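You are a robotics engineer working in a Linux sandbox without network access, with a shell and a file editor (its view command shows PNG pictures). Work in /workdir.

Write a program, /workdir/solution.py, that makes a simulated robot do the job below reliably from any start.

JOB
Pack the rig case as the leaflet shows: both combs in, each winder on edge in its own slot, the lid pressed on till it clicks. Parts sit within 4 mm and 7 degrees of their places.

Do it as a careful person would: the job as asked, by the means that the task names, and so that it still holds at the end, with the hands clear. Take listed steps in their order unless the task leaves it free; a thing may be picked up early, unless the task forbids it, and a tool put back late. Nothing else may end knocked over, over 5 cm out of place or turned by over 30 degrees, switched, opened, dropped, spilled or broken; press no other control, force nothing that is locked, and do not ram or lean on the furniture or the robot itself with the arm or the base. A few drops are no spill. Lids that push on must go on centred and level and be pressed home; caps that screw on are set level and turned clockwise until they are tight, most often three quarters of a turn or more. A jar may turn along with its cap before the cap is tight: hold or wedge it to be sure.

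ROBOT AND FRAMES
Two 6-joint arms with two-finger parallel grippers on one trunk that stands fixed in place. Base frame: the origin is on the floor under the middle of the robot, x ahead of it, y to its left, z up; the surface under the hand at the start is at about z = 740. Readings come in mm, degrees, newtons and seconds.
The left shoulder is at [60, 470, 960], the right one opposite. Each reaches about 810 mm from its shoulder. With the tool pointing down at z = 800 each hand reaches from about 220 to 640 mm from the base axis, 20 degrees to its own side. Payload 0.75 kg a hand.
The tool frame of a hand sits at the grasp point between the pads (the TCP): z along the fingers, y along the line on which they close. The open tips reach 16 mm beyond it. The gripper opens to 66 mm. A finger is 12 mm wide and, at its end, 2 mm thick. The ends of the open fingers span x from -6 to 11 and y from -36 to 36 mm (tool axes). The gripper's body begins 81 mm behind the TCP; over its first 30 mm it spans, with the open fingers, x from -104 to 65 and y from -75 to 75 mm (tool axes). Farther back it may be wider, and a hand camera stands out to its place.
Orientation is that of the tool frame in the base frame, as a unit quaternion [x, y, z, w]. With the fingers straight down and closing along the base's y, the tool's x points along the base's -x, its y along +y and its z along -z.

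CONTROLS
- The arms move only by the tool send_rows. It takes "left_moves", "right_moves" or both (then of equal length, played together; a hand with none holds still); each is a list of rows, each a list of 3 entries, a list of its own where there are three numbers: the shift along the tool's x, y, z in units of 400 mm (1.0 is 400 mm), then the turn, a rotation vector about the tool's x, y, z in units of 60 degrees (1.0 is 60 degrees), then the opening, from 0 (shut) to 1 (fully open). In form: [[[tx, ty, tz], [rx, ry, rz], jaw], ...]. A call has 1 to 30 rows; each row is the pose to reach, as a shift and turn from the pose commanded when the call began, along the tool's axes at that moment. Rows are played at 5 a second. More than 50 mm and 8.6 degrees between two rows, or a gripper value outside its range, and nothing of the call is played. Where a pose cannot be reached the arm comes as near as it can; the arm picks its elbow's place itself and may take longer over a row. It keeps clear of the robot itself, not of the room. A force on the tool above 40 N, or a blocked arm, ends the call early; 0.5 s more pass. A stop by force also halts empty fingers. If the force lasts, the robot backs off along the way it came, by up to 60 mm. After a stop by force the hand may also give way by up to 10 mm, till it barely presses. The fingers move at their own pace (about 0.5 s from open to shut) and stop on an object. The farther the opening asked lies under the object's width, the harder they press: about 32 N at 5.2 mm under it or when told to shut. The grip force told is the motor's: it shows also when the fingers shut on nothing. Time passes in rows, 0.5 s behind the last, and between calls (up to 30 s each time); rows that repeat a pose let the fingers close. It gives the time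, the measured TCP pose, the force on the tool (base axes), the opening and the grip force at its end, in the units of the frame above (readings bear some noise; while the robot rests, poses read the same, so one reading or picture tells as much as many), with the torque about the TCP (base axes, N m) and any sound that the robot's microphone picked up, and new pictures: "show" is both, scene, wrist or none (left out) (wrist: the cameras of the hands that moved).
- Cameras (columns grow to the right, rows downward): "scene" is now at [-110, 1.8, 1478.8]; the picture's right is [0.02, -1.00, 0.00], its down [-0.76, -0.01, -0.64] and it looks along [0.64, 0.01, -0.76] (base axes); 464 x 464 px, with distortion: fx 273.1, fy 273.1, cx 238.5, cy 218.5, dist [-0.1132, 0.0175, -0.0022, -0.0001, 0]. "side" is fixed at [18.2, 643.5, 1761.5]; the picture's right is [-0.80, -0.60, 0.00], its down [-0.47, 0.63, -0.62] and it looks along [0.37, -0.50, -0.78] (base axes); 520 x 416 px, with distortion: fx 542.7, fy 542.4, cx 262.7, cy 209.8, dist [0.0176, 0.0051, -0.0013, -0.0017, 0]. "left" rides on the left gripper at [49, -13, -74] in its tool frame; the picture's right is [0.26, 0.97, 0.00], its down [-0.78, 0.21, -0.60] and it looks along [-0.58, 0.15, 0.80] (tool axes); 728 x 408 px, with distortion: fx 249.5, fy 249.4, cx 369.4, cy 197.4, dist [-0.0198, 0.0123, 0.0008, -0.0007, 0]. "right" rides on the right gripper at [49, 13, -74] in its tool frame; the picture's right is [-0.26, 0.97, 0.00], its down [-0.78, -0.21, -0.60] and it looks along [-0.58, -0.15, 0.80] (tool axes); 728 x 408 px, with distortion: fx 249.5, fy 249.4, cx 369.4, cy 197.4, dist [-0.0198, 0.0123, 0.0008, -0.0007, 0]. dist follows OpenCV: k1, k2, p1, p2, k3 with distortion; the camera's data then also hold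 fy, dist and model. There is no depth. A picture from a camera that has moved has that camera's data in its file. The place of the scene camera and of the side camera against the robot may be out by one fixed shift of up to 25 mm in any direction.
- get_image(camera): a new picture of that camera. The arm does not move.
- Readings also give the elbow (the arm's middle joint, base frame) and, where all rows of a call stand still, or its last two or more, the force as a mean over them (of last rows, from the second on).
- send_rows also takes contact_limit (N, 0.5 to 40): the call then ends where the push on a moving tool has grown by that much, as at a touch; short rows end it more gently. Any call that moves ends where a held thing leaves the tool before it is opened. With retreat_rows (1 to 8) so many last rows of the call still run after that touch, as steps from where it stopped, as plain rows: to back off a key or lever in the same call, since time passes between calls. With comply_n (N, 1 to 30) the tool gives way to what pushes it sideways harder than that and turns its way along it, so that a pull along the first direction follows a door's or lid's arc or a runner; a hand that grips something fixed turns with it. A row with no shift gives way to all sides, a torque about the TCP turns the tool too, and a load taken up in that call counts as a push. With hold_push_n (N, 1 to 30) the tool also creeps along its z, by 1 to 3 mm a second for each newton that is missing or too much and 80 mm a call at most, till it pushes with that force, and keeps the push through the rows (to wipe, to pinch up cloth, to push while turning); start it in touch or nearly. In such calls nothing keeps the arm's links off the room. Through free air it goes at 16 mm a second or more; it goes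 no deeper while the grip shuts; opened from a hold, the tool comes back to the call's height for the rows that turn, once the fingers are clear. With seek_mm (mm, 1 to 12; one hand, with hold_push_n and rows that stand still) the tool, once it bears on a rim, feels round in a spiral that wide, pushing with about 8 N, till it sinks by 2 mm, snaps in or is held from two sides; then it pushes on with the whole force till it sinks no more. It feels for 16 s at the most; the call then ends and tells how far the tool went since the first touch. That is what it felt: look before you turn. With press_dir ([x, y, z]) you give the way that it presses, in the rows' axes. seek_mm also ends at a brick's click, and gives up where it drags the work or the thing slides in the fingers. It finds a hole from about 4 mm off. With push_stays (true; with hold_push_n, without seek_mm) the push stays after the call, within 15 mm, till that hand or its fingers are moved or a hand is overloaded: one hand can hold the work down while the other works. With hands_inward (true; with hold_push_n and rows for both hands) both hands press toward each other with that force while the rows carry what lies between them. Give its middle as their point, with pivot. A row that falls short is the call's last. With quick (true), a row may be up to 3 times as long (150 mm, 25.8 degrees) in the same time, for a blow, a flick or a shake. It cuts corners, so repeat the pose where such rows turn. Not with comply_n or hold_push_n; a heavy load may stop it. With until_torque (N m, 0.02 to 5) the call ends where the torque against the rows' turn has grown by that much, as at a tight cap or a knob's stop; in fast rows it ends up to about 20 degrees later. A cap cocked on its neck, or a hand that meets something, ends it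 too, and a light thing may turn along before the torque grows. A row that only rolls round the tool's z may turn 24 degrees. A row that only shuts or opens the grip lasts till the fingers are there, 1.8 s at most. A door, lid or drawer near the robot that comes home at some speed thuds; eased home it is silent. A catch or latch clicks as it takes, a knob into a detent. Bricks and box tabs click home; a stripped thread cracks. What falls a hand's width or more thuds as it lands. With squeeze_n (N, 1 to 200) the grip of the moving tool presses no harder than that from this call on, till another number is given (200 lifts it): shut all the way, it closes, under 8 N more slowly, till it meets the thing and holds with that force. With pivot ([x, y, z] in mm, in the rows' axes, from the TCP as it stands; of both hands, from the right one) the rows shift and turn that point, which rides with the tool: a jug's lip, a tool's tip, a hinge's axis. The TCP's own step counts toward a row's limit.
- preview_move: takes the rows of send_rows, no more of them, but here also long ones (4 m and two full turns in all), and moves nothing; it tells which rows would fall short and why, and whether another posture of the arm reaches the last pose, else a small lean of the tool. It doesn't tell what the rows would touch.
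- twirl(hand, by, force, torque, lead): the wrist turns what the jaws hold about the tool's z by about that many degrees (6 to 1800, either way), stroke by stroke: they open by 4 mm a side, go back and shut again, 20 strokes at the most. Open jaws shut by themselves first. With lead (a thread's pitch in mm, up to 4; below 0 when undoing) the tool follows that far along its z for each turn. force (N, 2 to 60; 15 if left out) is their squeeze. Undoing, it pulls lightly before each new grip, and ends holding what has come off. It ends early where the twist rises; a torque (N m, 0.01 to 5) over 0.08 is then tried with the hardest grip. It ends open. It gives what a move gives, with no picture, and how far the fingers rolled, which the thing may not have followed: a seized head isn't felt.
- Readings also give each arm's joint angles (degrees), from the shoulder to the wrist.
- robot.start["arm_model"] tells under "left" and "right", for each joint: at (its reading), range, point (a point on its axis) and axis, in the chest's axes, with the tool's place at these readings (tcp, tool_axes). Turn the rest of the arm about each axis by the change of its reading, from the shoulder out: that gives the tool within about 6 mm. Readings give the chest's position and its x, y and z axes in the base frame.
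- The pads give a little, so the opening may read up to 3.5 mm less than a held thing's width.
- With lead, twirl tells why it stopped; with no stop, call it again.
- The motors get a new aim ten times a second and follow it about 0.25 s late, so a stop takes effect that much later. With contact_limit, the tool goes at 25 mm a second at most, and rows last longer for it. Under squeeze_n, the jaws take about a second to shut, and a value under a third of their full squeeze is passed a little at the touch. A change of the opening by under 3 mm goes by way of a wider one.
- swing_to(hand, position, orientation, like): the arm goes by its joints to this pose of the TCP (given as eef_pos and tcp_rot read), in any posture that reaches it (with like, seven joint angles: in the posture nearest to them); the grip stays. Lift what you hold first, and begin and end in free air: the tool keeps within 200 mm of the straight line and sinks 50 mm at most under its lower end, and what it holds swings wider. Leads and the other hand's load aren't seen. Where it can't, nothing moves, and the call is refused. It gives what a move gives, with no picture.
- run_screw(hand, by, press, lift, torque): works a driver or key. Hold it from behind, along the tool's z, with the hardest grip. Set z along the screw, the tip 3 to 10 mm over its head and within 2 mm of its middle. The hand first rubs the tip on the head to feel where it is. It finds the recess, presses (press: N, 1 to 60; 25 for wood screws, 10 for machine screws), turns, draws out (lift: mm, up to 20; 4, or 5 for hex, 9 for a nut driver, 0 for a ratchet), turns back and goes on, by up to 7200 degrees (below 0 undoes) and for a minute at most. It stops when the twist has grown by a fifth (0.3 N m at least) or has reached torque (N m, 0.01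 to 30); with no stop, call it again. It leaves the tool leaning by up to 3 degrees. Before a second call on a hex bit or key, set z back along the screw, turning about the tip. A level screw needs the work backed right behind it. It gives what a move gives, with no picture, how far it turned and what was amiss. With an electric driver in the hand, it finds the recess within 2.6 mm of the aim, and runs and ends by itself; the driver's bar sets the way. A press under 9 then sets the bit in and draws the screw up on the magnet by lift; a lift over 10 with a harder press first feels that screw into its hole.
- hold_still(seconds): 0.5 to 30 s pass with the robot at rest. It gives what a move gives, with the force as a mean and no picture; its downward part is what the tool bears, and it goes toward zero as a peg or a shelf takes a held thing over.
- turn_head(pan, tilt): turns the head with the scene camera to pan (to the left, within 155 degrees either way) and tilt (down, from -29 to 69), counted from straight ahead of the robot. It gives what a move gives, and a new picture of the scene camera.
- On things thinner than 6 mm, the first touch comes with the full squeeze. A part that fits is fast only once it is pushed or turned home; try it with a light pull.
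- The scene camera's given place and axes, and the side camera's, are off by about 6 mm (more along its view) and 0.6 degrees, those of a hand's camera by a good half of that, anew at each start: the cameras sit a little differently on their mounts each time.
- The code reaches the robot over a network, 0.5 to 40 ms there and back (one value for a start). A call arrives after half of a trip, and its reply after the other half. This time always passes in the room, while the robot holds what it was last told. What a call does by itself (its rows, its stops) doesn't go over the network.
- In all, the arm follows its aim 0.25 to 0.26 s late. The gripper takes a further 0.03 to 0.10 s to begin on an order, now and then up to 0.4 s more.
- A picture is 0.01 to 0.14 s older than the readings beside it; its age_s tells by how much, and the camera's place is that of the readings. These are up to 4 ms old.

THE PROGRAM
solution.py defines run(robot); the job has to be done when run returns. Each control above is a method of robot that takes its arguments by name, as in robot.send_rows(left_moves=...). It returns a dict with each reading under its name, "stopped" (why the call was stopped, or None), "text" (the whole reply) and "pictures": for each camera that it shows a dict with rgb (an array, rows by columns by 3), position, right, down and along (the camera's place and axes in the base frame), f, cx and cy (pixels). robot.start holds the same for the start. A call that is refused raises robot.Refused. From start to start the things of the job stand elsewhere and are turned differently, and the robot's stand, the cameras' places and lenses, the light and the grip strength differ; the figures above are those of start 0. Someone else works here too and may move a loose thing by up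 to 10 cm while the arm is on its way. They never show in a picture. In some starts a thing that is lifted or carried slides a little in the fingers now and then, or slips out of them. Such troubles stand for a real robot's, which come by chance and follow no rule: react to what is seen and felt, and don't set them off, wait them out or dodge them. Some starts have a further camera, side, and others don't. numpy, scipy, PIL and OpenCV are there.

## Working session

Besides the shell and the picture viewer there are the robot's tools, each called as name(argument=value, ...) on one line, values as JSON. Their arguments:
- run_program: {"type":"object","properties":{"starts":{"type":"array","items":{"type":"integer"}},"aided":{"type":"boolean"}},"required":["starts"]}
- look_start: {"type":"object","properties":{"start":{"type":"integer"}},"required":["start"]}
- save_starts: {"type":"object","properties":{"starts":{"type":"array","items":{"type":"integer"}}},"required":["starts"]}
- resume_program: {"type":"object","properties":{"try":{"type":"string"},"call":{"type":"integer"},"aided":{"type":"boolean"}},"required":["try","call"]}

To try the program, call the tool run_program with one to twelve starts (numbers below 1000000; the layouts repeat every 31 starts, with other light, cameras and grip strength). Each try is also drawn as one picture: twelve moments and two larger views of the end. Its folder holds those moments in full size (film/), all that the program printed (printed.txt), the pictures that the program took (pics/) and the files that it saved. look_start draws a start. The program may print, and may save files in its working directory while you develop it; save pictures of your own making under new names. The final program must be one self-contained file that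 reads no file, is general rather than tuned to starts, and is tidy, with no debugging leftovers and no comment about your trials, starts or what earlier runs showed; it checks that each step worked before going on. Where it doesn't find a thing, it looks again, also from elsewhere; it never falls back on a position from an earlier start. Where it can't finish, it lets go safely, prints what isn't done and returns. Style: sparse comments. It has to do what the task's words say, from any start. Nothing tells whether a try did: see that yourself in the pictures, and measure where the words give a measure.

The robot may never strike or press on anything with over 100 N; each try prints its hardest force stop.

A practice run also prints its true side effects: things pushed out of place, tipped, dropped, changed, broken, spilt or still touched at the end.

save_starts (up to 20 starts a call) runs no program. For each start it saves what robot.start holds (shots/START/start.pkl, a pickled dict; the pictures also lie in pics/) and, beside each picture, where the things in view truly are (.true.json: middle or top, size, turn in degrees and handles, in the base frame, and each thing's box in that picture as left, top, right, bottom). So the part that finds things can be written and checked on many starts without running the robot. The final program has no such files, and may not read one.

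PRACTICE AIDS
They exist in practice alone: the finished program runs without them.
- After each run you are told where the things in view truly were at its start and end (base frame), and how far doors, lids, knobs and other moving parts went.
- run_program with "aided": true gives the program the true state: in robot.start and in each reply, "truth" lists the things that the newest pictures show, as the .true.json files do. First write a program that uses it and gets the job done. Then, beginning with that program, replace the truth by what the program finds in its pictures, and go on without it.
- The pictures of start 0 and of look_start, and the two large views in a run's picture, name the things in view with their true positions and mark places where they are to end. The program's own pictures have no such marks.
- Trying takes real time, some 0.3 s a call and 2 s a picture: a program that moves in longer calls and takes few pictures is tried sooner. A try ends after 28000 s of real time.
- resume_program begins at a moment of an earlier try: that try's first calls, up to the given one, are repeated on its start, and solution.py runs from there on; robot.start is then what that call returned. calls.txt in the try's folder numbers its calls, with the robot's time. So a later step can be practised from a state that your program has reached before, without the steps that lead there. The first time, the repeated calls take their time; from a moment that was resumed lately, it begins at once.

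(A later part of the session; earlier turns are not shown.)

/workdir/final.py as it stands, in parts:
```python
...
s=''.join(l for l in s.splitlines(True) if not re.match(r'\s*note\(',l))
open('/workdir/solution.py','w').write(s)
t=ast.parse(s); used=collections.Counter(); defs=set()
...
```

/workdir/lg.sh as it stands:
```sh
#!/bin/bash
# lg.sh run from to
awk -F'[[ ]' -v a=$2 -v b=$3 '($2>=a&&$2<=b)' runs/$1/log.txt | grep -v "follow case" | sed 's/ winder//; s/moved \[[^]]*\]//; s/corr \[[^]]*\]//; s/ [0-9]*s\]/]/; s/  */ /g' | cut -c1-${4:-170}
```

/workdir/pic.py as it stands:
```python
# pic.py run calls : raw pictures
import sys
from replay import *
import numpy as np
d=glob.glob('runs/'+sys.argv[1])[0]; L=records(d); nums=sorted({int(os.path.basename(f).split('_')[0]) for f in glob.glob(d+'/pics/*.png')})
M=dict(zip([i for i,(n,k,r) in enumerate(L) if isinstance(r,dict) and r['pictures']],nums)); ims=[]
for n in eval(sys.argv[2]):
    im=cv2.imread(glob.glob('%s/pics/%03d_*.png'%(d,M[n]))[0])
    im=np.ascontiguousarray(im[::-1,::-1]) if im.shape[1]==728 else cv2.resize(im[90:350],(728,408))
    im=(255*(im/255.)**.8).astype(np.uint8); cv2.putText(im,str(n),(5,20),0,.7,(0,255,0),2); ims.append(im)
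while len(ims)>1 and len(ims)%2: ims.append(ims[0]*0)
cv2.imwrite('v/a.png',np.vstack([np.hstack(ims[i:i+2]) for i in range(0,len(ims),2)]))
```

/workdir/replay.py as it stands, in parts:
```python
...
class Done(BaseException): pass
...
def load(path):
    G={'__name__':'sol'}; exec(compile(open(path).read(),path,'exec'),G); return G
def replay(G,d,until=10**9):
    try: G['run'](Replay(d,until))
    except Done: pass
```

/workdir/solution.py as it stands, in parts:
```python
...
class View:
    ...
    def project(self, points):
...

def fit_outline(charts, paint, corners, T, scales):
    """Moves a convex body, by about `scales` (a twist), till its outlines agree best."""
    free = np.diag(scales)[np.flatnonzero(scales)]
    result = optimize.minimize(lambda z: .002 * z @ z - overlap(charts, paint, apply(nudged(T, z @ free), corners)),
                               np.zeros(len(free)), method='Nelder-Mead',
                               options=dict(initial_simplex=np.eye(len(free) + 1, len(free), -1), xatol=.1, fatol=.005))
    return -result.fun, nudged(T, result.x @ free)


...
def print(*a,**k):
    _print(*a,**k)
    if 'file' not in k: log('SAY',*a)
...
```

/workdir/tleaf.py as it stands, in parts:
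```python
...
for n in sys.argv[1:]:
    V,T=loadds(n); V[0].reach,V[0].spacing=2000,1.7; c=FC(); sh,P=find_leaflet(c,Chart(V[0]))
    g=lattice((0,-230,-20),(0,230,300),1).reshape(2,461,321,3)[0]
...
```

run_program(starts=[6204,9317,9319,9321,9322,9325,9329,9330,9302,9303,9326,9328])

```text
start 6204: the program ran to its end; ended at 882 s after 583 calls; force stops 0; side effects: none; picture: runs/026_start6204/film.png
truly, at the start (base frame, mm): slotted comb middle [414.0, 101.0, 760.0], turned 0.0 degrees; long red winder middle [524.0, 307.0, 767.0], turned -90.0 degrees; long yellow winder middle [570.0, 307.0, 767.0], turned -90.0 degrees; long blue winder middle [432.0, 307.0, 767.0], turned -90.0 degrees; long orange winder middle [719.0, 286.0, 763.0], turned -162.0 degrees; long green winder middle [384.0, 305.0, 767.0], turned -113.0 degrees; slotted comb middle [414.0, -71.0, 760.0], turned 0.0 degrees; short blue winder middle [687.0, 108.0, 767.0], turned -85.0 degrees; short green winder middle [344.0, 87.0, 745.0], turned 110.0 degrees; short orange winder middle [512.0, 185.0, 767.0], turned -90.0 degrees; short red winder middle [344.0, -140.0, 745.0], turned -70.0 degrees; short yellow winder middle [558.0, 185.0, 767.0], turned -90.0 degrees; case lid middle [502.0, -327.0, 777.0], turned -161.0 degrees; case kit board middle [532.0, -5.0, 750.0], turned -90.0 degrees; rig case middle [557.0, -5.0, 764.0], turned -90.0 degrees
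truly, at the end (base frame, mm): slotted comb middle [557.0, 41.0, 764.0], turned 90.0 degrees; long red winder middle [505.0, 43.0, 774.0], turned -89.0 degrees; long yellow winder middle [531.0, 43.0, 774.0], turned -90.0 degrees; long blue winder middle [557.0, 42.0, 774.0], turned -90.0 degrees; long orange winder middle [583.0, 41.0, 774.0], turned 90.0 degrees; long green winder middle [609.0, 40.0, 774.0], turned 90.0 degrees; slotted comb middle [557.0, -73.0, 764.0], turned -90.0 degrees; short blue winder middle [505.0, -72.0, 774.0], turned -89.0 degrees; short green winder middle [530.0, -72.0, 774.0], turned 90.0 degrees; short orange winder middle [556.0, -74.0, 774.0], turned -90.0 degrees; short red winder middle [583.0, -73.0, 774.0], turned 91.0 degrees; short yellow winder middle [608.0, -72.0, 774.0], turned -90.0 degrees; case lid middle [558.0, -4.0, 796.0], turned -90.0 degrees; red boot sock middle [577.0, 481.0, 743.0], its own corners (two of the hem, then the upper outer ends) [[758.0, 438.0, 746.0], [583.0, 565.0, 741.0], [382.0, 466.0, 742.0], [420.0, 400.0, 746.0]], the middle of its top edge [605.0, 470.0, 742.0], 100% lying open; red boot sock middle [577.0, 544.0, 745.0], its own corners (two of the hem, then the upper outer ends) [[757.0, 501.0, 748.0], [583.0, 628.0, 743.0], [384.0, 528.0, 743.0], [420.0, 465.0, 752.0]], the middle of its top edge [605.0, 534.0, 746.0], 100% lying open
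The case is packed and its lid has clicked.

start 9317: the program ran to its end; ended at 825 s after 545 calls; force stops 0; side effects: none; picture: runs/026_start9317/film.png
truly, at the start (base frame, mm): slotted comb middle [364.0, 51.0, 760.0], turned 0.0 degrees; long red winder middle [474.0, 257.0, 767.0], turned -90.0 degrees; long yellow winder middle [520.0, 257.0, 767.0], turned -90.0 degrees; long blue winder middle [293.0, 27.0, 745.0], turned 97.0 degrees; long orange winder middle [566.0, 257.0, 767.0], turned -90.0 degrees; long green winder middle [428.0, 257.0, 767.0], turned -90.0 degrees; slotted comb middle [364.0, -121.0, 760.0], turned 0.0 degrees; short blue winder middle [640.0, 156.0, 767.0], turned -72.0 degrees; short green winder middle [600.0, 135.0, 767.0], turned -90.0 degrees; short orange winder middle [361.0, 161.0, 767.0], turned -169.0 degrees; short red winder middle [292.0, 252.0, 748.0], turned -125.0 degrees; short yellow winder middle [508.0, 135.0, 767.0], turned -90.0 degrees; case lid middle [469.0, -377.0, 777.0], turned -157.0 degrees; rig case middle [507.0, -55.0, 764.0], turned -90.0 degrees; case kit board middle [482.0, -55.0, 750.0], turned -90.0 degrees
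truly, at the end (base frame, mm): slotted comb middle [508.0, -9.0, 764.0], turned -90.0 degrees; long red winder middle [456.0, -11.0, 774.0], turned -90.0 degrees; long yellow winder middle [482.0, -9.0, 774.0], turned -90.0 degrees; long blue winder middle [508.0, -10.0, 774.0], turned -90.0 degrees; long orange winder middle [534.0, -10.0, 774.0], turned -89.0 degrees; long green winder middle [560.0, -11.0, 774.0], turned -91.0 degrees; slotted comb middle [507.0, -123.0, 764.0], turned 90.0 degrees; short blue winder middle [455.0, -124.0, 774.0], turned -90.0 degrees; short green winder middle [481.0, -124.0, 774.0], turned 90.0 degrees; short orange winder middle [507.0, -123.0, 774.0], turned -90.0 degrees; short red winder middle [533.0, -123.0, 774.0], turned -90.0 degrees; short yellow winder middle [559.0, -124.0, 774.0], turned -90.0 degrees; case lid middle [508.0, -54.0, 796.0], turned 90.0 degrees; red boot sock middle [527.0, 494.0, 745.0], its own corners (two of the hem, then the upper outer ends) [[708.0, 450.0, 748.0], [534.0, 578.0, 743.0], [334.0, 478.0, 743.0], [370.0, 415.0, 752.0]], the middle of its top edge [555.0, 483.0, 746.0], 100% lying open; red boot sock middle [527.0, 431.0, 743.0], its own corners (two of the hem, then the upper outer ends) [[708.0, 387.0, 746.0], [533.0, 515.0, 741.0], [333.0, 416.0, 742.0], [370.0, 350.0, 746.0]], the middle of its top edge [555.0, 419.0, 742.0], 100% lying open
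comb: not where it was
The case is packed and its lid has clicked.

start 9319: the program ran to its end; ended at 739 s after 492 calls; force stops 0; side effects: none; picture: runs/026_start9319/film.png
truly, at the start (base frame, mm): slotted comb middle [364.0, -49.0, 760.0], turned 0.0 degrees; long red winder middle [474.0, 157.0, 767.0], turned -90.0 degrees; long yellow winder middle [520.0, 157.0, 767.0], turned -90.0 degrees; long blue winder middle [382.0, 157.0, 767.0], turned -90.0 degrees; long orange winder middle [589.0, 169.0, 767.0], turned -93.0 degrees; long green winder middle [428.0, 157.0, 767.0], turned -90.0 degrees; slotted comb middle [364.0, -221.0, 760.0], turned 0.0 degrees; short blue winder middle [554.0, 35.0, 767.0], turned -90.0 degrees; short green winder middle [634.0, 169.0, 767.0], turned -140.0 degrees; short orange winder middle [308.0, 61.0, 755.0], turned -80.0 degrees; short red winder middle [416.0, 35.0, 767.0], turned -90.0 degrees; short yellow winder middle [487.0, 34.0, 767.0], turned 90.0 degrees; case lid middle [499.0, -488.0, 777.0], turned 130.0 degrees; rig case middle [507.0, -155.0, 764.0], turned -90.0 degrees; case kit board middle [482.0, -155.0, 750.0], turned -90.0 degrees; red boot sock middle [527.0, 331.0, 743.0], its own corners (two of the hem, then the upper outer ends) [[708.0, 287.0, 746.0], [533.0, 415.0, 741.0], [333.0, 316.0, 742.0], [370.0, 250.0, 746.0]], the middle of its top edge [555.0, 319.0, 742.0], 100% lying open
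truly, at the end (base frame, mm): slotted comb middle [507.0, -108.0, 764.0], turned -90.0 degrees; long red winder middle [455.0, -108.0, 774.0], turned -89.0 degrees; long yellow winder middle [481.0, -109.0, 774.0], turned -91.0 degrees; long blue winder middle [507.0, -108.0, 774.0], turned -90.0 degrees; long orange winder middle [533.0, -109.0, 774.0], turned -90.0 degrees; long green winder middle [559.0, -108.0, 774.0], turned -90.0 degrees; slotted comb middle [508.0, -223.0, 764.0], turned -90.0 degrees; short blue winder middle [456.0, -223.0, 774.0], turned -89.0 degrees; short green winder middle [482.0, -223.0, 774.0], turned 90.0 degrees; short orange winder middle [509.0, -223.0, 774.0], turned 90.0 degrees; short red winder middle [535.0, -224.0, 774.0], turned -90.0 degrees; short yellow winder middle [560.0, -223.0, 774.0], turned 90.0 degrees; case lid middle [508.0, -154.0, 795.0], turned -90.0 degrees; red boot sock middle [527.0, 394.0, 745.0], its own corners (two of the hem, then the upper outer ends) [[708.0, 350.0, 748.0], [534.0, 478.0, 743.0], [334.0, 378.0, 743.0], [370.0, 315.0, 752.0]], the middle of its top edge [555.0, 383.0, 746.0], 100% lying open; red boot sock middle [527.0, 331.0, 743.0], its own corners (two of the hem, then the upper outer ends) [[708.0, 287.0, 746.0], [533.0, 415.0, 741.0], [333.0, 316.0, 742.0], [370.0, 250.0, 746.0]], the middle of its top edge [555.0, 319.0, 742.0], 100% lying open
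comb: not seen between the fingers
comb: not where it was
The case is packed and its lid has clicked.

start 9321: the program ran to its end; ended at 710 s after 494 calls; force stops 0; side effects: none; picture: runs/026_start9321/film.png
truly, at the start (base frame, mm): slotted comb middle [364.0, -49.0, 760.0], turned 0.0 degrees; long red winder middle [345.0, 165.0, 767.0], turned -102.0 degrees; long yellow winder middle [520.0, 157.0, 767.0], turned -90.0 degrees; long blue winder middle [382.0, 157.0, 767.0], turned -90.0 degrees; long orange winder middle [606.0, 155.0, 767.0], turned -82.0 degrees; long green winder middle [428.0, 157.0, 767.0], turned -90.0 degrees; slotted comb middle [334.0, -238.0, 760.0], turned -22.0 degrees; short blue winder middle [554.0, 35.0, 767.0], turned -90.0 degrees; short green winder middle [600.0, 35.0, 767.0], turned -90.0 degrees; short orange winder middle [295.0, 17.0, 745.0], turned 109.0 degrees; short red winder middle [416.0, 35.0, 767.0], turned -90.0 degrees; short yellow winder middle [641.0, -137.0, 767.0], turned -69.0 degrees; case lid middle [492.0, -472.0, 777.0], turned 145.0 degrees; case kit board middle [482.0, -155.0, 750.0], turned -90.0 degrees; rig case middle [507.0, -155.0, 764.0], turned -90.0 degrees; red boot sock middle [527.0, 331.0, 743.0], its own corners (two of the hem, then the upper outer ends) [[708.0, 287.0, 746.0], [533.0, 415.0, 741.0], [333.0, 316.0, 742.0], [370.0, 250.0, 746.0]], the middle of its top edge [555.0, 319.0, 742.0], 100% lying open
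truly, at the end (base frame, mm): slotted comb middle [508.0, -109.0, 764.0], turned -90.0 degrees; long red winder middle [456.0, -109.0, 774.0], turned -91.0 degrees; long yellow winder middle [482.0, -110.0, 774.0], turned -90.0 degrees; long blue winder middle [508.0, -108.0, 774.0], turned -90.0 degrees; long orange winder middle [534.0, -108.0, 774.0], turned -89.0 degrees; long green winder middle [559.0, -109.0, 774.0], turned -91.0 degrees; slotted comb middle [508.0, -223.0, 764.0], turned -90.0 degrees; short blue winder middle [456.0, -222.0, 774.0], turned -90.0 degrees; short green winder middle [482.0, -224.0, 774.0], turned 90.0 degrees; short orange winder middle [508.0, -223.0, 774.0], turned 90.0 degrees; short red winder middle [534.0, -223.0, 774.0], turned -90.0 degrees; short yellow winder middle [560.0, -223.0, 774.0], turned -90.0 degrees; case lid middle [508.0, -155.0, 796.0], turned -90.0 degrees; red boot sock middle [527.0, 394.0, 745.0], its own corners (two of the hem, then the upper outer ends) [[708.0, 350.0, 748.0], [534.0, 478.0, 743.0], [334.0, 378.0, 743.0], [370.0, 315.0, 752.0]], the middle of its top edge [555.0, 383.0, 746.0], 100% lying open; red boot sock middle [527.0, 331.0, 743.0], its own corners (two of the hem, then the upper outer ends) [[708.0, 287.0, 746.0], [533.0, 415.0, 741.0], [333.0, 316.0, 742.0], [370.0, 250.0, 746.0]], the middle of its top edge [555.0, 319.0, 742.0], 100% lying open
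The case is packed and its lid has clicked.

start 9322: the program ran to its end; ended at 771 s after 520 calls; force stops 0; side effects: none; picture: runs/026_start9322/film.png
truly, at the start (base frame, mm): slotted comb middle [372.0, 88.0, 760.0], turned 5.0 degrees; long red winder middle [474.0, 257.0, 767.0], turned -90.0 degrees; long yellow winder middle [546.0, 225.0, 767.0], turned -89.0 degrees; long blue winder middle [382.0, 257.0, 767.0], turned -90.0 degrees; long orange winder middle [647.0, 271.0, 766.0], turned -32.0 degrees; long green winder middle [428.0, 257.0, 767.0], turned -90.0 degrees; slotted comb middle [387.0, -109.0, 760.0], turned -176.0 degrees; short blue winder middle [341.0, 228.0, 767.0], turned -97.0 degrees; short green winder middle [620.0, 92.0, 767.0], turned 166.0 degrees; short orange winder middle [462.0, 135.0, 767.0], turned -90.0 degrees; short red winder middle [296.0, -31.0, 745.0], turned -74.0 degrees; short yellow winder middle [632.0, -3.0, 767.0], turned -59.0 degrees; case lid middle [454.0, -353.0, 777.0], turned 164.0 degrees; case kit board middle [482.0, -55.0, 750.0], turned -90.0 degrees; rig case middle [507.0, -55.0, 764.0], turned -90.0 degrees
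truly, at the end (base frame, mm): slotted comb middle [507.0, -9.0, 764.0], turned -90.0 degrees; long red winder middle [455.0, -8.0, 774.0], turned -89.0 degrees; long yellow winder middle [481.0, -9.0, 774.0], turned -89.0 degrees; long blue winder middle [507.0, -11.0, 774.0], turned -90.0 degrees; long orange winder middle [533.0, -11.0, 774.0], turned -90.0 degrees; long green winder middle [559.0, -10.0, 774.0], turned -90.0 degrees; slotted comb middle [506.0, -123.0, 764.0], turned 90.0 degrees; short blue winder middle [455.0, -123.0, 774.0], turned -90.0 degrees; short green winder middle [481.0, -123.0, 774.0], turned 90.0 degrees; short orange winder middle [506.0, -124.0, 774.0], turned 90.0 degrees; short red winder middle [533.0, -124.0, 774.0], turned -90.0 degrees; short yellow winder middle [559.0, -123.0, 774.0], turned -90.0 degrees; case lid middle [507.0, -55.0, 795.0], turned 90.0 degrees; red boot sock middle [527.0, 494.0, 745.0], its own corners (two of the hem, then the upper outer ends) [[708.0, 450.0, 748.0], [534.0, 578.0, 743.0], [334.0, 478.0, 743.0], [370.0, 415.0, 752.0]], the middle of its top edge [555.0, 483.0, 746.0], 100% lying open; red boot sock middle [527.0, 431.0, 743.0], its own corners (two of the hem, then the upper outer ends) [[708.0, 387.0, 746.0], [533.0, 515.0, 741.0], [333.0, 416.0, 742.0], [370.0, 350.0, 746.0]], the middle of its top edge [555.0, 419.0, 742.0], 100% lying open
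The case is packed and its lid has clicked.

start 9325: the program ran to its end; ended at 877 s after 617 calls; force stops 0; side effects: none; picture: runs/026_start9325/film.png
truly, at the start (base frame, mm): slotted comb middle [414.0, 101.0, 760.0], turned 0.0 degrees; long red winder middle [524.0, 307.0, 767.0], turned -90.0 degrees; long yellow winder middle [570.0, 307.0, 767.0], turned -90.0 degrees; long blue winder middle [347.0, 318.0, 755.0], turned -89.0 degrees; long orange winder middle [616.0, 307.0, 767.0], turned -90.0 degrees; long green winder middle [406.0, 291.0, 767.0], turned 103.0 degrees; slotted comb middle [355.0, -23.0, 755.0], turned -175.0 degrees; short blue winder middle [679.0, 104.0, 767.0], turned -111.0 degrees; short green winder middle [678.0, 303.0, 767.0], turned -74.0 degrees; short orange winder middle [512.0, 185.0, 767.0], turned -90.0 degrees; short red winder middle [466.0, 185.0, 767.0], turned -90.0 degrees; short yellow winder middle [558.0, 185.0, 767.0], turned -90.0 degrees; case lid middle [508.0, -284.0, 777.0], turned 50.0 degrees; case kit board middle [532.0, -5.0, 750.0], turned -90.0 degrees; rig case middle [557.0, -5.0, 764.0], turned -90.0 degrees
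truly, at the end (base frame, mm): slotted comb middle [558.0, 41.0, 764.0], turned 90.0 degrees; long red winder middle [506.0, 40.0, 774.0], turned -89.0 degrees; long yellow winder middle [532.0, 41.0, 774.0], turned -89.0 degrees; long blue winder middle [558.0, 40.0, 774.0], turned -89.0 degrees; long orange winder middle [584.0, 41.0, 774.0], turned -91.0 degrees; long green winder middle [610.0, 41.0, 774.0], turned 90.0 degrees; slotted comb middle [558.0, -74.0, 764.0], turned -90.0 degrees; short blue winder middle [506.0, -73.0, 774.0], turned -90.0 degrees; short green winder middle [532.0, -73.0, 774.0], turned -90.0 degrees; short orange winder middle [558.0, -73.0, 774.0], turned -90.0 degrees; short red winder middle [584.0, -73.0, 774.0], turned -90.0 degrees; short yellow winder middle [610.0, -75.0, 774.0], turned -90.0 degrees; case lid middle [558.0, -4.0, 796.0], turned 90.0 degrees; red boot sock middle [577.0, 481.0, 743.0], its own corners (two of the hem, then the upper outer ends) [[758.0, 438.0, 746.0], [583.0, 565.0, 741.0], [382.0, 466.0, 742.0], [420.0, 400.0, 746.0]], the middle of its top edge [605.0, 470.0, 742.0], 100% lying open; red boot sock middle [577.0, 544.0, 745.0], its own corners (two of the hem, then the upper outer ends) [[757.0, 501.0, 748.0], [583.0, 628.0, 743.0], [384.0, 528.0, 743.0], [420.0, 465.0, 752.0]], the middle of its top edge [605.0, 534.0, 746.0], 100% lying open
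The case is packed and its lid has clicked.

start 9329: the program ran to its end; ended at 1097 s after 710 calls; force stops 0; side effects: none; picture: runs/026_start9329/film.png
truly, at the start (base frame, mm): slotted comb middle [394.0, 71.0, 760.0], turned -141.0 degrees; long red winder middle [524.0, 307.0, 767.0], turned -90.0 degrees; long yellow winder middle [570.0, 307.0, 767.0], turned -90.0 degrees; long blue winder middle [597.0, 329.0, 767.0], turned -91.0 degrees; long orange winder middle [714.0, 337.0, 764.0], turned -162.0 degrees; long green winder middle [478.0, 307.0, 767.0], turned -90.0 degrees; slotted comb middle [400.0, -81.0, 760.0], turned -24.0 degrees; short blue winder middle [604.0, 185.0, 767.0], turned -90.0 degrees; short green winder middle [688.0, 236.0, 767.0], turned 82.0 degrees; short orange winder middle [512.0, 185.0, 767.0], turned -90.0 degrees; short red winder middle [376.0, 213.0, 767.0], turned -2.0 degrees; short yellow winder middle [659.0, 62.0, 767.0], turned -98.0 degrees; case lid middle [503.0, -319.0, 777.0], turned 115.0 degrees; case kit board middle [532.0, -5.0, 750.0], turned -90.0 degrees; rig case middle [557.0, -5.0, 764.0], turned -90.0 degrees; red boot sock middle [577.0, 481.0, 743.0], its own corners (two of the hem, then the upper outer ends) [[758.0, 438.0, 746.0], [583.0, 565.0, 741.0], [382.0, 466.0, 742.0], [420.0, 400.0, 746.0]], the middle of its top edge [605.0, 470.0, 742.0], 100% lying open
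truly, at the end (base frame, mm): slotted comb middle [557.0, 41.0, 764.0], turned -90.0 degrees; long red winder middle [505.0, 41.0, 774.0], turned 90.0 degrees; long yellow winder middle [531.0, 42.0, 774.0], turned -90.0 degrees; long blue winder middle [557.0, 42.0, 774.0], turned -90.0 degrees; long orange winder middle [583.0, 42.0, 774.0], turned 92.0 degrees; long green winder middle [609.0, 40.0, 774.0], turned -89.0 degrees; slotted comb middle [557.0, -73.0, 764.0], turned -90.0 degrees; short blue winder middle [505.0, -72.0, 774.0], turned -91.0 degrees; short green winder middle [531.0, -73.0, 774.0], turned 90.0 degrees; short orange winder middle [557.0, -72.0, 774.0], turned -90.0 degrees; short red winder middle [583.0, -73.0, 774.0], turned 90.0 degrees; short yellow winder middle [609.0, -73.0, 774.0], turned -90.0 degrees; case lid middle [558.0, -4.0, 796.0], turned 90.0 degrees; red boot sock middle [577.0, 481.0, 743.0], its own corners (two of the hem, then the upper outer ends) [[758.0, 438.0, 746.0], [583.0, 565.0, 741.0], [382.0, 466.0, 742.0], [420.0, 400.0, 746.0]], the middle of its top edge [605.0, 470.0, 742.0], 100% lying open; red boot sock middle [577.0, 544.0, 745.0], its own corners (two of the hem, then the upper outer ends) [[757.0, 501.0, 748.0], [583.0, 628.0, 743.0], [384.0, 528.0, 743.0], [420.0, 465.0, 752.0]], the middle of its top edge [605.0, 534.0, 746.0], 100% lying open
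long green winder: does not sit right
long green winder: not where it was set down
The case is packed and its lid has clicked.

start 9330: the program ran to its end; ended at 56 s after 33 calls; force stops 0; side effects: none; picture: runs/026_start9330/film.png
truly, at the start (base frame, mm): slotted comb middle [414.0, 101.0, 760.0], turned 0.0 degrees; long red winder middle [524.0, 307.0, 767.0], turned -90.0 degrees; long yellow winder middle [613.0, 249.0, 767.0], turned 178.0 degrees; long blue winder middle [357.0, 352.0, 755.0], turned 92.0 degrees; long orange winder middle [699.0, 307.0, 766.0], turned -26.0 degrees; long green winder middle [478.0, 307.0, 767.0], turned -90.0 degrees; slotted comb middle [404.0, -89.0, 760.0], turned 26.0 degrees; short blue winder middle [417.0, 232.0, 767.0], turned -32.0 degrees; short green winder middle [681.0, 85.0, 767.0], turned 82.0 degrees; short orange winder middle [512.0, 185.0, 767.0], turned -90.0 degrees; short red winder middle [629.0, 173.0, 767.0], turned 91.0 degrees; short yellow winder middle [705.0, 217.0, 755.0], turned 87.0 degrees; case lid middle [491.0, -330.0, 777.0], turned -107.0 degrees; case kit board middle [532.0, -5.0, 750.0], turned -90.0 degrees; rig case middle [557.0, -5.0, 764.0], turned -90.0 degrees; red boot sock middle [577.0, 481.0, 743.0], its own corners (two of the hem, then the upper outer ends) [[758.0, 438.0, 746.0], [583.0, 565.0, 741.0], [382.0, 466.0, 742.0], [420.0, 400.0, 746.0]], the middle of its top edge [605.0, 470.0, 742.0], 100% lying open
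truly, at the end (base frame, mm): slotted comb middle [414.0, 101.0, 760.0], turned 0.0 degrees; long red winder middle [524.0, 307.0, 767.0], turned -90.0 degrees; long yellow winder middle [613.0, 249.0, 767.0], turned 178.0 degrees; long blue winder middle [357.0, 352.0, 755.0], turned 92.0 degrees; long orange winder middle [699.0, 307.0, 766.0], turned -26.0 degrees; long green winder middle [478.0, 307.0, 767.0], turned -90.0 degrees; slotted comb middle [404.0, -89.0, 760.0], turned 26.0 degrees; short blue winder middle [417.0, 232.0, 767.0], turned -32.0 degrees; short green winder middle [681.0, 85.0, 767.0], turned 82.0 degrees; short orange winder middle [512.0, 185.0, 767.0], turned -90.0 degrees; short red winder middle [629.0, 173.0, 767.0], turned 91.0 degrees; short yellow winder middle [705.0, 217.0, 755.0], turned 87.0 degrees; case lid middle [491.0, -330.0, 777.0], turned -107.0 degrees; red boot sock middle [577.0, 481.0, 743.0], its own corners (two of the hem, then the upper outer ends) [[758.0, 438.0, 746.0], [583.0, 565.0, 741.0], [382.0, 466.0, 742.0], [420.0, 400.0, 746.0]], the middle of its top edge [605.0, 470.0, 742.0], 100% lying open; red boot sock middle [577.0, 544.0, 745.0], its own corners (two of the hem, then the upper outer ends) [[757.0, 501.0, 748.0], [583.0, 628.0, 743.0], [384.0, 528.0, 743.0], [420.0, 465.0, 752.0]], the middle of its top edge [605.0, 534.0, 746.0], 100% lying open
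Stopped: the leaflet cannot be read. Not in place: comb, comb, long red winder, long orange winder, long yellow winder, long green winder, long blue winder, short red winder, short orange winder, short yellow winder, short green winder, short blue winder, lid. The lid is not pressed home.

start 9302: the program ran to its end; ended at 853 s after 538 calls; force stops 0; side effects: none; picture: runs/026_start9302/film.png
truly, at the start (base frame, mm): slotted comb middle [311.0, -110.0, 755.0], turned -178.0 degrees; long red winder middle [474.0, 157.0, 767.0], turned -90.0 degrees; long yellow winder middle [520.0, 157.0, 767.0], turned -90.0 degrees; long blue winder middle [344.0, 156.0, 767.0], turned 121.0 degrees; long orange winder middle [652.0, 57.0, 755.0], turned -90.0 degrees; long green winder middle [428.0, 157.0, 767.0], turned -90.0 degrees; slotted comb middle [630.0, -126.0, 760.0], turned 6.0 degrees; short blue winder middle [670.0, 196.0, 751.0], turned -116.0 degrees; short green winder middle [600.0, 35.0, 767.0], turned -90.0 degrees; short orange winder middle [375.0, -170.0, 767.0], turned 103.0 degrees; short red winder middle [375.0, 57.0, 767.0], turned 17.0 degrees; short yellow winder middle [508.0, 35.0, 767.0], turned -90.0 degrees; case lid middle [480.0, -444.0, 777.0], turned -21.0 degrees; red boot sock middle [527.0, 394.0, 745.0], its own corners (two of the hem, then the upper outer ends) [[708.0, 350.0, 748.0], [534.0, 478.0, 743.0], [334.0, 378.0, 743.0], [370.0, 315.0, 752.0]], the middle of its top edge [555.0, 383.0, 746.0], 100% lying open; rig case middle [507.0, -155.0, 764.0], turned -90.0 degrees; case kit board middle [482.0, -155.0, 750.0], turned -90.0 degrees
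truly, at the end (base frame, mm): slotted comb middle [507.0, -109.0, 764.0], turned -90.0 degrees; long red winder middle [456.0, -109.0, 774.0], turned -90.0 degrees; long yellow winder middle [481.0, -110.0, 774.0], turned -92.0 degrees; long blue winder middle [508.0, -108.0, 774.0], turned 90.0 degrees; long orange winder middle [534.0, -109.0, 774.0], turned -90.0 degrees; long green winder middle [560.0, -109.0, 774.0], turned -91.0 degrees; slotted comb middle [506.0, -224.0, 764.0], turned -90.0 degrees; short blue winder middle [454.0, -225.0, 774.0], turned -90.0 degrees; short green winder middle [480.0, -223.0, 774.0], turned 90.0 degrees; short orange winder middle [506.0, -224.0, 774.0], turned -90.0 degrees; short red winder middle [533.0, -223.0, 774.0], turned -90.0 degrees; short yellow winder middle [558.0, -223.0, 774.0], turned -90.0 degrees; case lid middle [507.0, -154.0, 796.0], turned 90.0 degrees; red boot sock middle [527.0, 394.0, 745.0], its own corners (two of the hem, then the upper outer ends) [[708.0, 350.0, 748.0], [534.0, 478.0, 743.0], [334.0, 378.0, 743.0], [370.0, 315.0, 752.0]], the middle of its top edge [555.0, 383.0, 746.0], 100% lying open; red boot sock middle [527.0, 331.0, 743.0], its own corners (two of the hem, then the upper outer ends) [[708.0, 287.0, 746.0], [533.0, 415.0, 741.0], [333.0, 316.0, 742.0], [370.0, 250.0, 746.0]], the middle of its top edge [555.0, 319.0, 742.0], 100% lying open
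short blue winder: the fingers missed it
The case is packed and its lid has clicked.

start 9303: the program ran to its end; ended at 787 s after 507 calls; force stops 0; side effects: none; picture: runs/026_start9303/film.png
truly, at the start (base frame, mm): slotted comb middle [334.0, 163.0, 760.0], turned 15.0 degrees; long red winder middle [474.0, 357.0, 767.0], turned -90.0 degrees; long yellow winder middle [520.0, 357.0, 767.0], turned -90.0 degrees; long blue winder middle [342.0, 369.0, 767.0], turned 33.0 degrees; long orange winder middle [653.0, 355.0, 765.0], turned -159.0 degrees; long green winder middle [428.0, 357.0, 767.0], turned -90.0 degrees; slotted comb middle [364.0, -21.0, 760.0], turned 0.0 degrees; short blue winder middle [325.0, 279.0, 767.0], turned 160.0 degrees; short green winder middle [667.0, 105.0, 745.0], turned -97.0 degrees; short orange winder middle [462.0, 235.0, 767.0], turned -90.0 degrees; short red winder middle [391.0, 148.0, 767.0], turned -91.0 degrees; short yellow winder middle [300.0, 8.0, 745.0], turned -100.0 degrees; case lid middle [439.0, -249.0, 777.0], turned -36.0 degrees; case kit board middle [482.0, 45.0, 750.0], turned -90.0 degrees; rig case middle [507.0, 45.0, 764.0], turned -90.0 degrees; red boot sock middle [527.0, 531.0, 743.0], its own corners (two of the hem, then the upper outer ends) [[708.0, 487.0, 746.0], [533.0, 615.0, 741.0], [333.0, 516.0, 742.0], [370.0, 450.0, 746.0]], the middle of its top edge [555.0, 519.0, 742.0], 100% lying open
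truly, at the end (base frame, mm): slotted comb middle [508.0, 90.0, 764.0], turned -90.0 degrees; long red winder middle [456.0, 90.0, 774.0], turned -90.0 degrees; long yellow winder middle [482.0, 90.0, 774.0], turned -90.0 degrees; long blue winder middle [507.0, 91.0, 774.0], turned 91.0 degrees; long orange winder middle [534.0, 89.0, 774.0], turned 90.0 degrees; long green winder middle [560.0, 91.0, 774.0], turned -90.0 degrees; slotted comb middle [508.0, -25.0, 764.0], turned -90.0 degrees; short blue winder middle [456.0, -25.0, 774.0], turned -90.0 degrees; short green winder middle [482.0, -25.0, 774.0], turned -89.0 degrees; short orange winder middle [508.0, -25.0, 774.0], turned 90.0 degrees; short red winder middle [534.0, -24.0, 774.0], turned -90.0 degrees; short yellow winder middle [560.0, -24.0, 774.0], turned -90.0 degrees; case lid middle [508.0, 45.0, 795.0], turned 90.0 degrees; red boot sock middle [527.0, 531.0, 743.0], its own corners (two of the hem, then the upper outer ends) [[708.0, 487.0, 746.0], [533.0, 615.0, 741.0], [333.0, 516.0, 742.0], [370.0, 450.0, 746.0]], the middle of its top edge [555.0, 519.0, 742.0], 100% lying open; red boot sock middle [527.0, 594.0, 745.0], its own corners (two of the hem, then the upper outer ends) [[708.0, 550.0, 748.0], [534.0, 678.0, 743.0], [334.0, 578.0, 743.0], [370.0, 515.0, 752.0]], the middle of its top edge [555.0, 583.0, 746.0], 100% lying open
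The case is packed and its lid has clicked.

start 9326: the program ran to its end; ended at 971 s after 611 calls; force stops 0; side effects: none; picture: runs/026_start9326/film.png
truly, at the start (base frame, mm): slotted comb middle [364.0, -49.0, 760.0], turned 0.0 degrees; long red winder middle [474.0, 157.0, 767.0], turned -90.0 degrees; long yellow winder middle [520.0, 157.0, 767.0], turned -90.0 degrees; long blue winder middle [326.0, 138.0, 767.0], turned 78.0 degrees; long orange winder middle [566.0, 157.0, 767.0], turned -90.0 degrees; long green winder middle [405.0, 159.0, 767.0], turned 80.0 degrees; slotted comb middle [359.0, -365.0, 760.0], turned -129.0 degrees; short blue winder middle [664.0, -182.0, 745.0], turned 86.0 degrees; short green winder middle [630.0, 28.0, 767.0], turned -96.0 degrees; short orange winder middle [462.0, 35.0, 767.0], turned -90.0 degrees; short red winder middle [300.0, -60.0, 755.0], turned 92.0 degrees; short yellow winder middle [649.0, 150.0, 766.0], turned 175.0 degrees; case lid middle [562.0, -425.0, 777.0], turned 79.0 degrees; case kit board middle [482.0, -155.0, 750.0], turned -90.0 degrees; rig case middle [507.0, -155.0, 764.0], turned -90.0 degrees; red boot sock middle [527.0, 331.0, 743.0], its own corners (two of the hem, then the upper outer ends) [[708.0, 287.0, 746.0], [533.0, 415.0, 741.0], [333.0, 316.0, 742.0], [370.0, 250.0, 746.0]], the middle of its top edge [555.0, 319.0, 742.0], 100% lying open
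truly, at the end (base frame, mm): slotted comb middle [508.0, -109.0, 764.0], turned 89.0 degrees; long red winder middle [456.0, -110.0, 774.0], turned -91.0 degrees; long yellow winder middle [482.0, -110.0, 774.0], turned -92.0 degrees; long blue winder middle [508.0, -109.0, 774.0], turned 89.0 degrees; long orange winder middle [534.0, -109.0, 774.0], turned -92.0 degrees; long green winder middle [560.0, -108.0, 774.0], turned 90.0 degrees; slotted comb middle [507.0, -223.0, 764.0], turned -90.0 degrees; short blue winder middle [455.0, -223.0, 774.0], turned 90.0 degrees; short green winder middle [481.0, -222.0, 774.0], turned 90.0 degrees; short orange winder middle [506.0, -223.0, 774.0], turned -90.0 degrees; short red winder middle [533.0, -224.0, 774.0], turned 90.0 degrees; short yellow winder middle [559.0, -223.0, 774.0], turned 90.0 degrees; case lid middle [507.0, -154.0, 796.0], turned 90.0 degrees; red boot sock middle [527.0, 394.0, 745.0], its own corners (two of the hem, then the upper outer ends) [[708.0, 350.0, 748.0], [534.0, 478.0, 743.0], [334.0, 378.0, 743.0], [370.0, 315.0, 752.0]], the middle of its top edge [555.0, 383.0, 746.0], 100% lying open; red boot sock middle [527.0, 331.0, 743.0], its own corners (two of the hem, then the upper outer ends) [[708.0, 287.0, 746.0], [533.0, 415.0, 741.0], [333.0, 316.0, 742.0], [370.0, 250.0, 746.0]], the middle of its top edge [555.0, 319.0, 742.0], 100% lying open
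short red winder: not where it was
The case is packed and its lid has clicked.

start 9328: the program ran to its end; ended at 1059 s after 662 calls; force stops 1, the hardest at 40 N; side effects: none; picture: runs/026_start9328/film.png
truly, at the start (base frame, mm): slotted comb middle [364.0, 101.0, 760.0], turned 0.0 degrees; long red winder middle [474.0, 307.0, 767.0], turned -90.0 degrees; long yellow winder middle [520.0, 307.0, 767.0], turned -90.0 degrees; long blue winder middle [382.0, 307.0, 767.0], turned -90.0 degrees; long orange winder middle [666.0, 238.0, 745.0], turned 94.0 degrees; long green winder middle [428.0, 307.0, 767.0], turned -90.0 degrees; slotted comb middle [344.0, -88.0, 760.0], turned -145.0 degrees; short blue winder middle [587.0, 365.0, 767.0], turned 25.0 degrees; short green winder middle [618.0, 96.0, 767.0], turned -98.0 degrees; short orange winder middle [297.0, 200.0, 745.0], turned -92.0 degrees; short red winder middle [416.0, 185.0, 767.0], turned -90.0 degrees; short yellow winder middle [508.0, 185.0, 767.0], turned -90.0 degrees; case lid middle [520.0, -329.0, 777.0], turned -174.0 degrees; case kit board middle [482.0, -5.0, 750.0], turned -90.0 degrees; rig case middle [507.0, -5.0, 764.0], turned -90.0 degrees
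truly, at the end (base frame, mm): slotted comb middle [507.0, 41.0, 764.0], turned 90.0 degrees; long red winder middle [456.0, 40.0, 774.0], turned 90.0 degrees; long yellow winder middle [482.0, 40.0, 774.0], turned 90.0 degrees; long blue winder middle [508.0, 39.0, 774.0], turned 90.0 degrees; long orange winder middle [534.0, 42.0, 774.0], turned -90.0 degrees; long green winder middle [560.0, 39.0, 774.0], turned -90.0 degrees; slotted comb middle [507.0, -73.0, 764.0], turned 90.0 degrees; short blue winder middle [455.0, -75.0, 774.0], turned -90.0 degrees; short green winder middle [481.0, -73.0, 774.0], turned -90.0 degrees; short orange winder middle [507.0, -73.0, 774.0], turned 90.0 degrees; short red winder middle [533.0, -74.0, 774.0], turned -90.0 degrees; short yellow winder middle [559.0, -74.0, 774.0], turned -90.0 degrees; case lid middle [507.0, -4.0, 796.0], turned 90.0 degrees; red boot sock middle [527.0, 481.0, 743.0], its own corners (two of the hem, then the upper outer ends) [[708.0, 437.0, 746.0], [533.0, 565.0, 741.0], [333.0, 466.0, 742.0], [370.0, 400.0, 746.0]], the middle of its top edge [555.0, 469.0, 742.0], 100% lying open; red boot sock middle [527.0, 544.0, 745.0], its own corners (two of the hem, then the upper outer ends) [[708.0, 500.0, 748.0], [534.0, 628.0, 743.0], [334.0, 528.0, 743.0], [370.0, 465.0, 752.0]], the middle of its top edge [555.0, 533.0, 746.0], 100% lying open
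long orange winder: stopped in row 1 (left hand): the force on the tool passed its limit at 40 N (the readings are from after the stop); the commanded pose is now the measured one
short orange winder: does not sit right
The case is packed and its lid has clicked.
```

```bash
cd /workdir && export OMP_NUM_THREADS=1; ./lg.sh 026_start9330 20 40; python3 pic.py 026_start9330 "[i for i,(n,k,r) in enumerate(L) if r['pictures']][-4:]"; grep -n "SAY\|STOPPED" runs/026_start93{28,29,02}/log.txt | cut -c1-150; grep -c "arc " runs/026*/log.txt; grep "settled" runs/026*/log.txt
```

```text
[20] look right mount 1.00 n 313 share 0.96 w 65.9
[22] look right mount 1.00 n 407 share 1.0 w 65.9
[24] look right mount 1.00 n 554 share 0.83 w 65.9
[26] look right n 317 share 0.99 w 65.9
[26] leaflet None
[28] look right n 241 share 0.94 w 65.9
[28] leaflet None
[30] look right n 288 share 0.98 w 65.9
[30] leaflet None
[32] look right n 288 share 1.0 w 65.9
[32] leaflet None
[32] SAY Stopped: the leaflet cannot be read. Not in place: comb, comb, long red, long orange winder, long yellow winder, long green winder, long blue winder, short red w
[33] cpu 4.85 {'locate': 0.5, 'track': 0.1, 'move': 0.1, 'look': 0.8}
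runs/026_start9328/log.txt:132:[148 248s] STOPPED stopped in row 1 (left hand): the force on the tool passed its limit at 40 N (the readings are from 
runs/026_start9328/log.txt:135:[148 248s] SAY long orange winder: stopped in row 1 (left hand): the force on the tool passed its limit at 40 N (the re
runs/026_start9328/log.txt:762:[459 722s] SAY short orange winder: does not sit right
runs/026_start9328/log.txt:1188:[661 1055s] SAY The case is packed and its lid has clicked.
runs/026_start9329/log.txt:128:[132 220s] SAY long green winder: does not sit right
runs/026_start9329/log.txt:177:[177 289s] SAY long green winder: not where it was set down
runs/026_start9329/log.txt:728:[709 1093s] SAY The case is packed and its lid has clicked.
runs/026_start9302/log.txt:426:[430 674s] SAY short blue winder: the fingers missed it
runs/026_start9302/log.txt:544:[537 849s] SAY The case is packed and its lid has clicked.
runs/026_start6204/log.txt:0
runs/026_start9302/log.txt:0
runs/026_start9303/log.txt:0
runs/026_start9317/log.txt:0
runs/026_start9319/log.txt:0
runs/026_start9321/log.txt:0
runs/026_start9322/log.txt:0
runs/026_start9325/log.txt:0
runs/026_start9326/log.txt:0
runs/026_start9328/log.txt:0
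runs/026_start9329/log.txt:0
runs/026_start9330/log.txt:0
runs/026_start9325/log.txt:[478 672s]  settled off [0. 0. -7.8 0. 0. 0. ]
```

View /workdir/v/a.png

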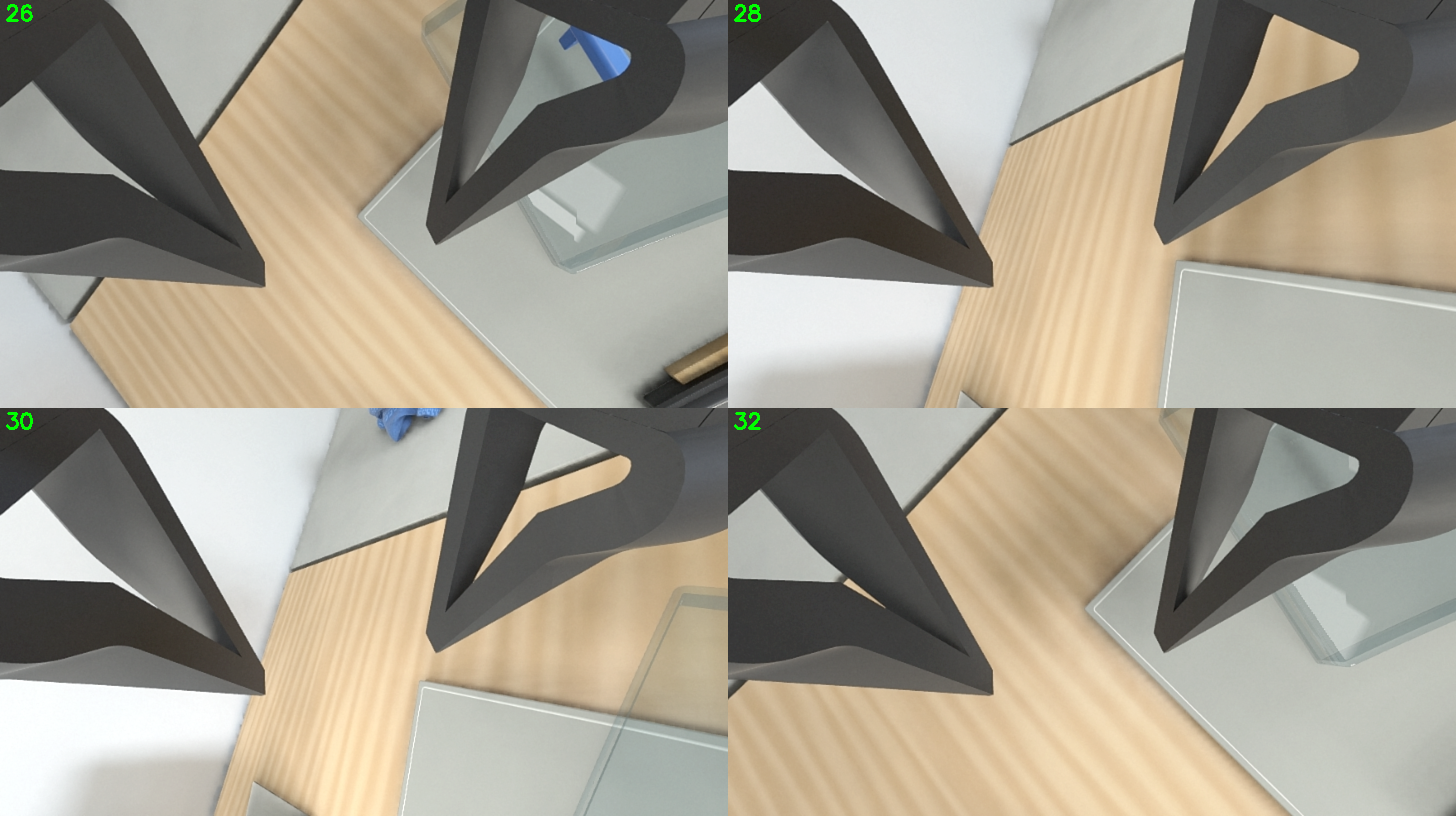

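```bash
cd /workdir && export OMP_NUM_THREADS=1 && cat tleaf.py; cat > tleaf2.py <<'E'
import sys
from replay import *
import numpy as np
G=load('/workdir/solution.py'); of=G['find_leaflet']; oo=G['fit_outline']
def fo(*a):
    r=oo(*a); print('seed',a[3][:3,3].round(),'->',round(r[0],2),r[1][:3,3].round()); return r
def fl(cell,c):
    r=of(cell,c); print(cell.leaflet[1][:3,3])
    pix=c.view.project(c.GRID).astype(np.float32)
    rgb=cv2.remap(c.view.rgb,pix,None,cv2.INTER_LINEAR)[...,::-1].astype(np.uint8)
    a=np.vstack([rgb[::-1,::-1],np.dstack([c.cells['paper']*120]*3)[::-1,::-1]])
    cv2.imwrite('v/a.png',np.hstack([a,cv2.resize(c.view.rgb[...,::-1].astype(np.uint8),(700,700))])); raise Done()
G['find_leaflet'],G['fit_outline']=fl,fo
replay(G,'runs/'+sys.argv[1],10)
E
python3 tleaf2.py 026_start9330; ls shots | wc -l; ls runs | wc -l
```

```text
exec(open('/workdir/tf.py').read().split("if __name__")[0])
ims=[]
for n in sys.argv[1:]:
    V,T=loadds(n); V[0].reach,V[0].spacing=2000,1.7; c=FC(); sh,P=find_leaflet(c,Chart(V[0]))
    g=lattice((0,-230,-20),(0,230,300),1).reshape(2,461,321,3)[0]
    v=max(V[1:],key=lambda v:v.sees(apply(P,g[20:200,40:140].reshape(-1,3))).mean()*-(unit(v.pose[:3,3]-P[:3,3])@P[:3,0]))
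    f=v.track((sh,P),B,spread([5,5,.5],[.2,.5,2])); print(f.matched,f.share,gap(P,f.pose).round(2),read_leaflet(v,f.pose))
    im=cv2.remap(v.rgb,v.project(apply(f.pose,g)).astype(np.float32),None,1).astype(np.uint8).transpose(1,0,2)[::-1,::-1]
    ims.append(im)
dev.grid(ims,2,'v/a.png')
seed [-305.   -0.  -12.] -> 0.43 [-493.   28.  -12.]
seed [  25. -194.  -12.] -> 0.85 [ 156. -209.  -12.]
seed [173. 587. -12.] -> 0.36 [161. 525. -12.]
seed [327. 311. -12.] -> 0.72 [380. 283. -12.]
seed [354. 468. -12.] -> 0.17 [382. 473. -12.]
[ 155.67373154 -208.73475566  -12.00000041]
34
119
```

View /workdir/v/a.png

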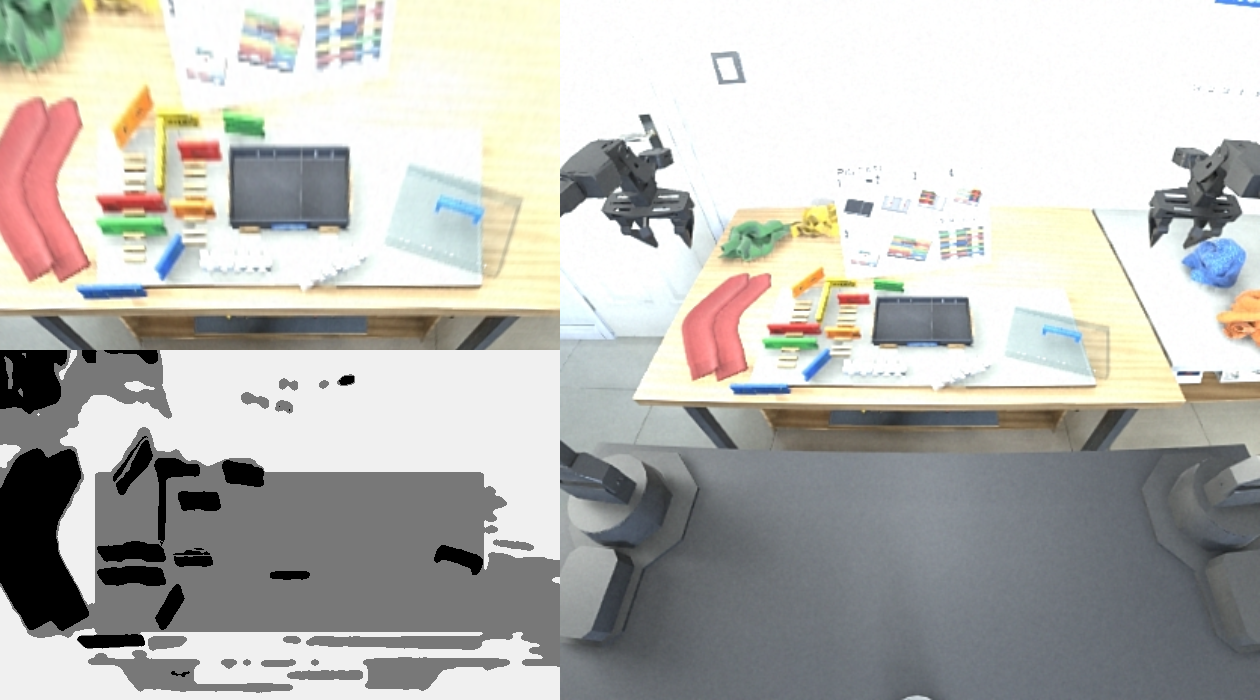

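save_starts(starts=[9330,12400,12401,12402,12403,12404,12405,12406,12407,12408,12409,12410,12411,12412,12413,12414,12415,12416,12417,12418])

```text
shots/9330: start.pkl, pics/000_scene.true.json, pics/000_right.true.json, pics/000_left.true.json, pics/000_side.true.json
shots/12400: start.pkl, pics/000_scene.true.json, pics/000_right.true.json, pics/000_left.true.json, pics/000_side.true.json
shots/12401: start.pkl, pics/000_scene.true.json, pics/000_right.true.json, pics/000_left.true.json, pics/000_side.true.json
shots/12402: start.pkl, pics/000_scene.true.json, pics/000_right.true.json, pics/000_left.true.json, pics/000_side.true.json
shots/12403: start.pkl, pics/000_scene.true.json, pics/000_right.true.json, pics/000_left.true.json, pics/000_side.true.json
shots/12404: start.pkl, pics/000_scene.true.json, pics/000_right.true.json, pics/000_left.true.json, pics/000_side.true.json
shots/12405: start.pkl, pics/000_scene.true.json, pics/000_right.true.json, pics/000_left.true.json, pics/000_side.true.json
shots/12406: start.pkl, pics/000_scene.true.json, pics/000_right.true.json, pics/000_left.true.json, pics/000_side.true.json
shots/12407: start.pkl, pics/000_scene.true.json, pics/000_right.true.json, pics/000_left.true.json, pics/000_side.true.json
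shots/12408: start.pkl, pics/000_scene.true.json, pics/000_right.true.json, pics/000_left.true.json, pics/000_side.true.json
shots/12409: start.pkl, pics/000_scene.true.json, pics/000_right.true.json, pics/000_left.true.json, pics/000_side.true.json
shots/12410: start.pkl, pics/000_scene.true.json, pics/000_right.true.json, pics/000_left.true.json, pics/000_side.true.json
shots/12411: start.pkl, pics/000_scene.true.json, pics/000_right.true.json, pics/000_left.true.json, pics/000_side.true.json
shots/12412: start.pkl, pics/000_scene.true.json, pics/000_right.true.json, pics/000_left.true.json, pics/000_side.true.json
shots/12413: start.pkl, pics/000_scene.true.json, pics/000_right.true.json, pics/000_left.true.json, pics/000_side.true.json
shots/12414: start.pkl, pics/000_scene.true.json, pics/000_right.true.json, pics/000_left.true.json, pics/000_side.true.json
shots/12415: start.pkl, pics/000_scene.true.json, pics/000_right.true.json, pics/000_left.true.json, pics/000_side.true.json
shots/12416: start.pkl, pics/000_scene.true.json, pics/000_right.true.json, pics/000_left.true.json, pics/000_side.true.json
shots/12417: start.pkl, pics/000_scene.true.json, pics/000_right.true.json, pics/000_left.true.json, pics/000_side.true.json
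shots/12418: start.pkl, pics/000_scene.true.json, pics/000_right.true.json, pics/000_left.true.json, pics/000_side.true.json
```

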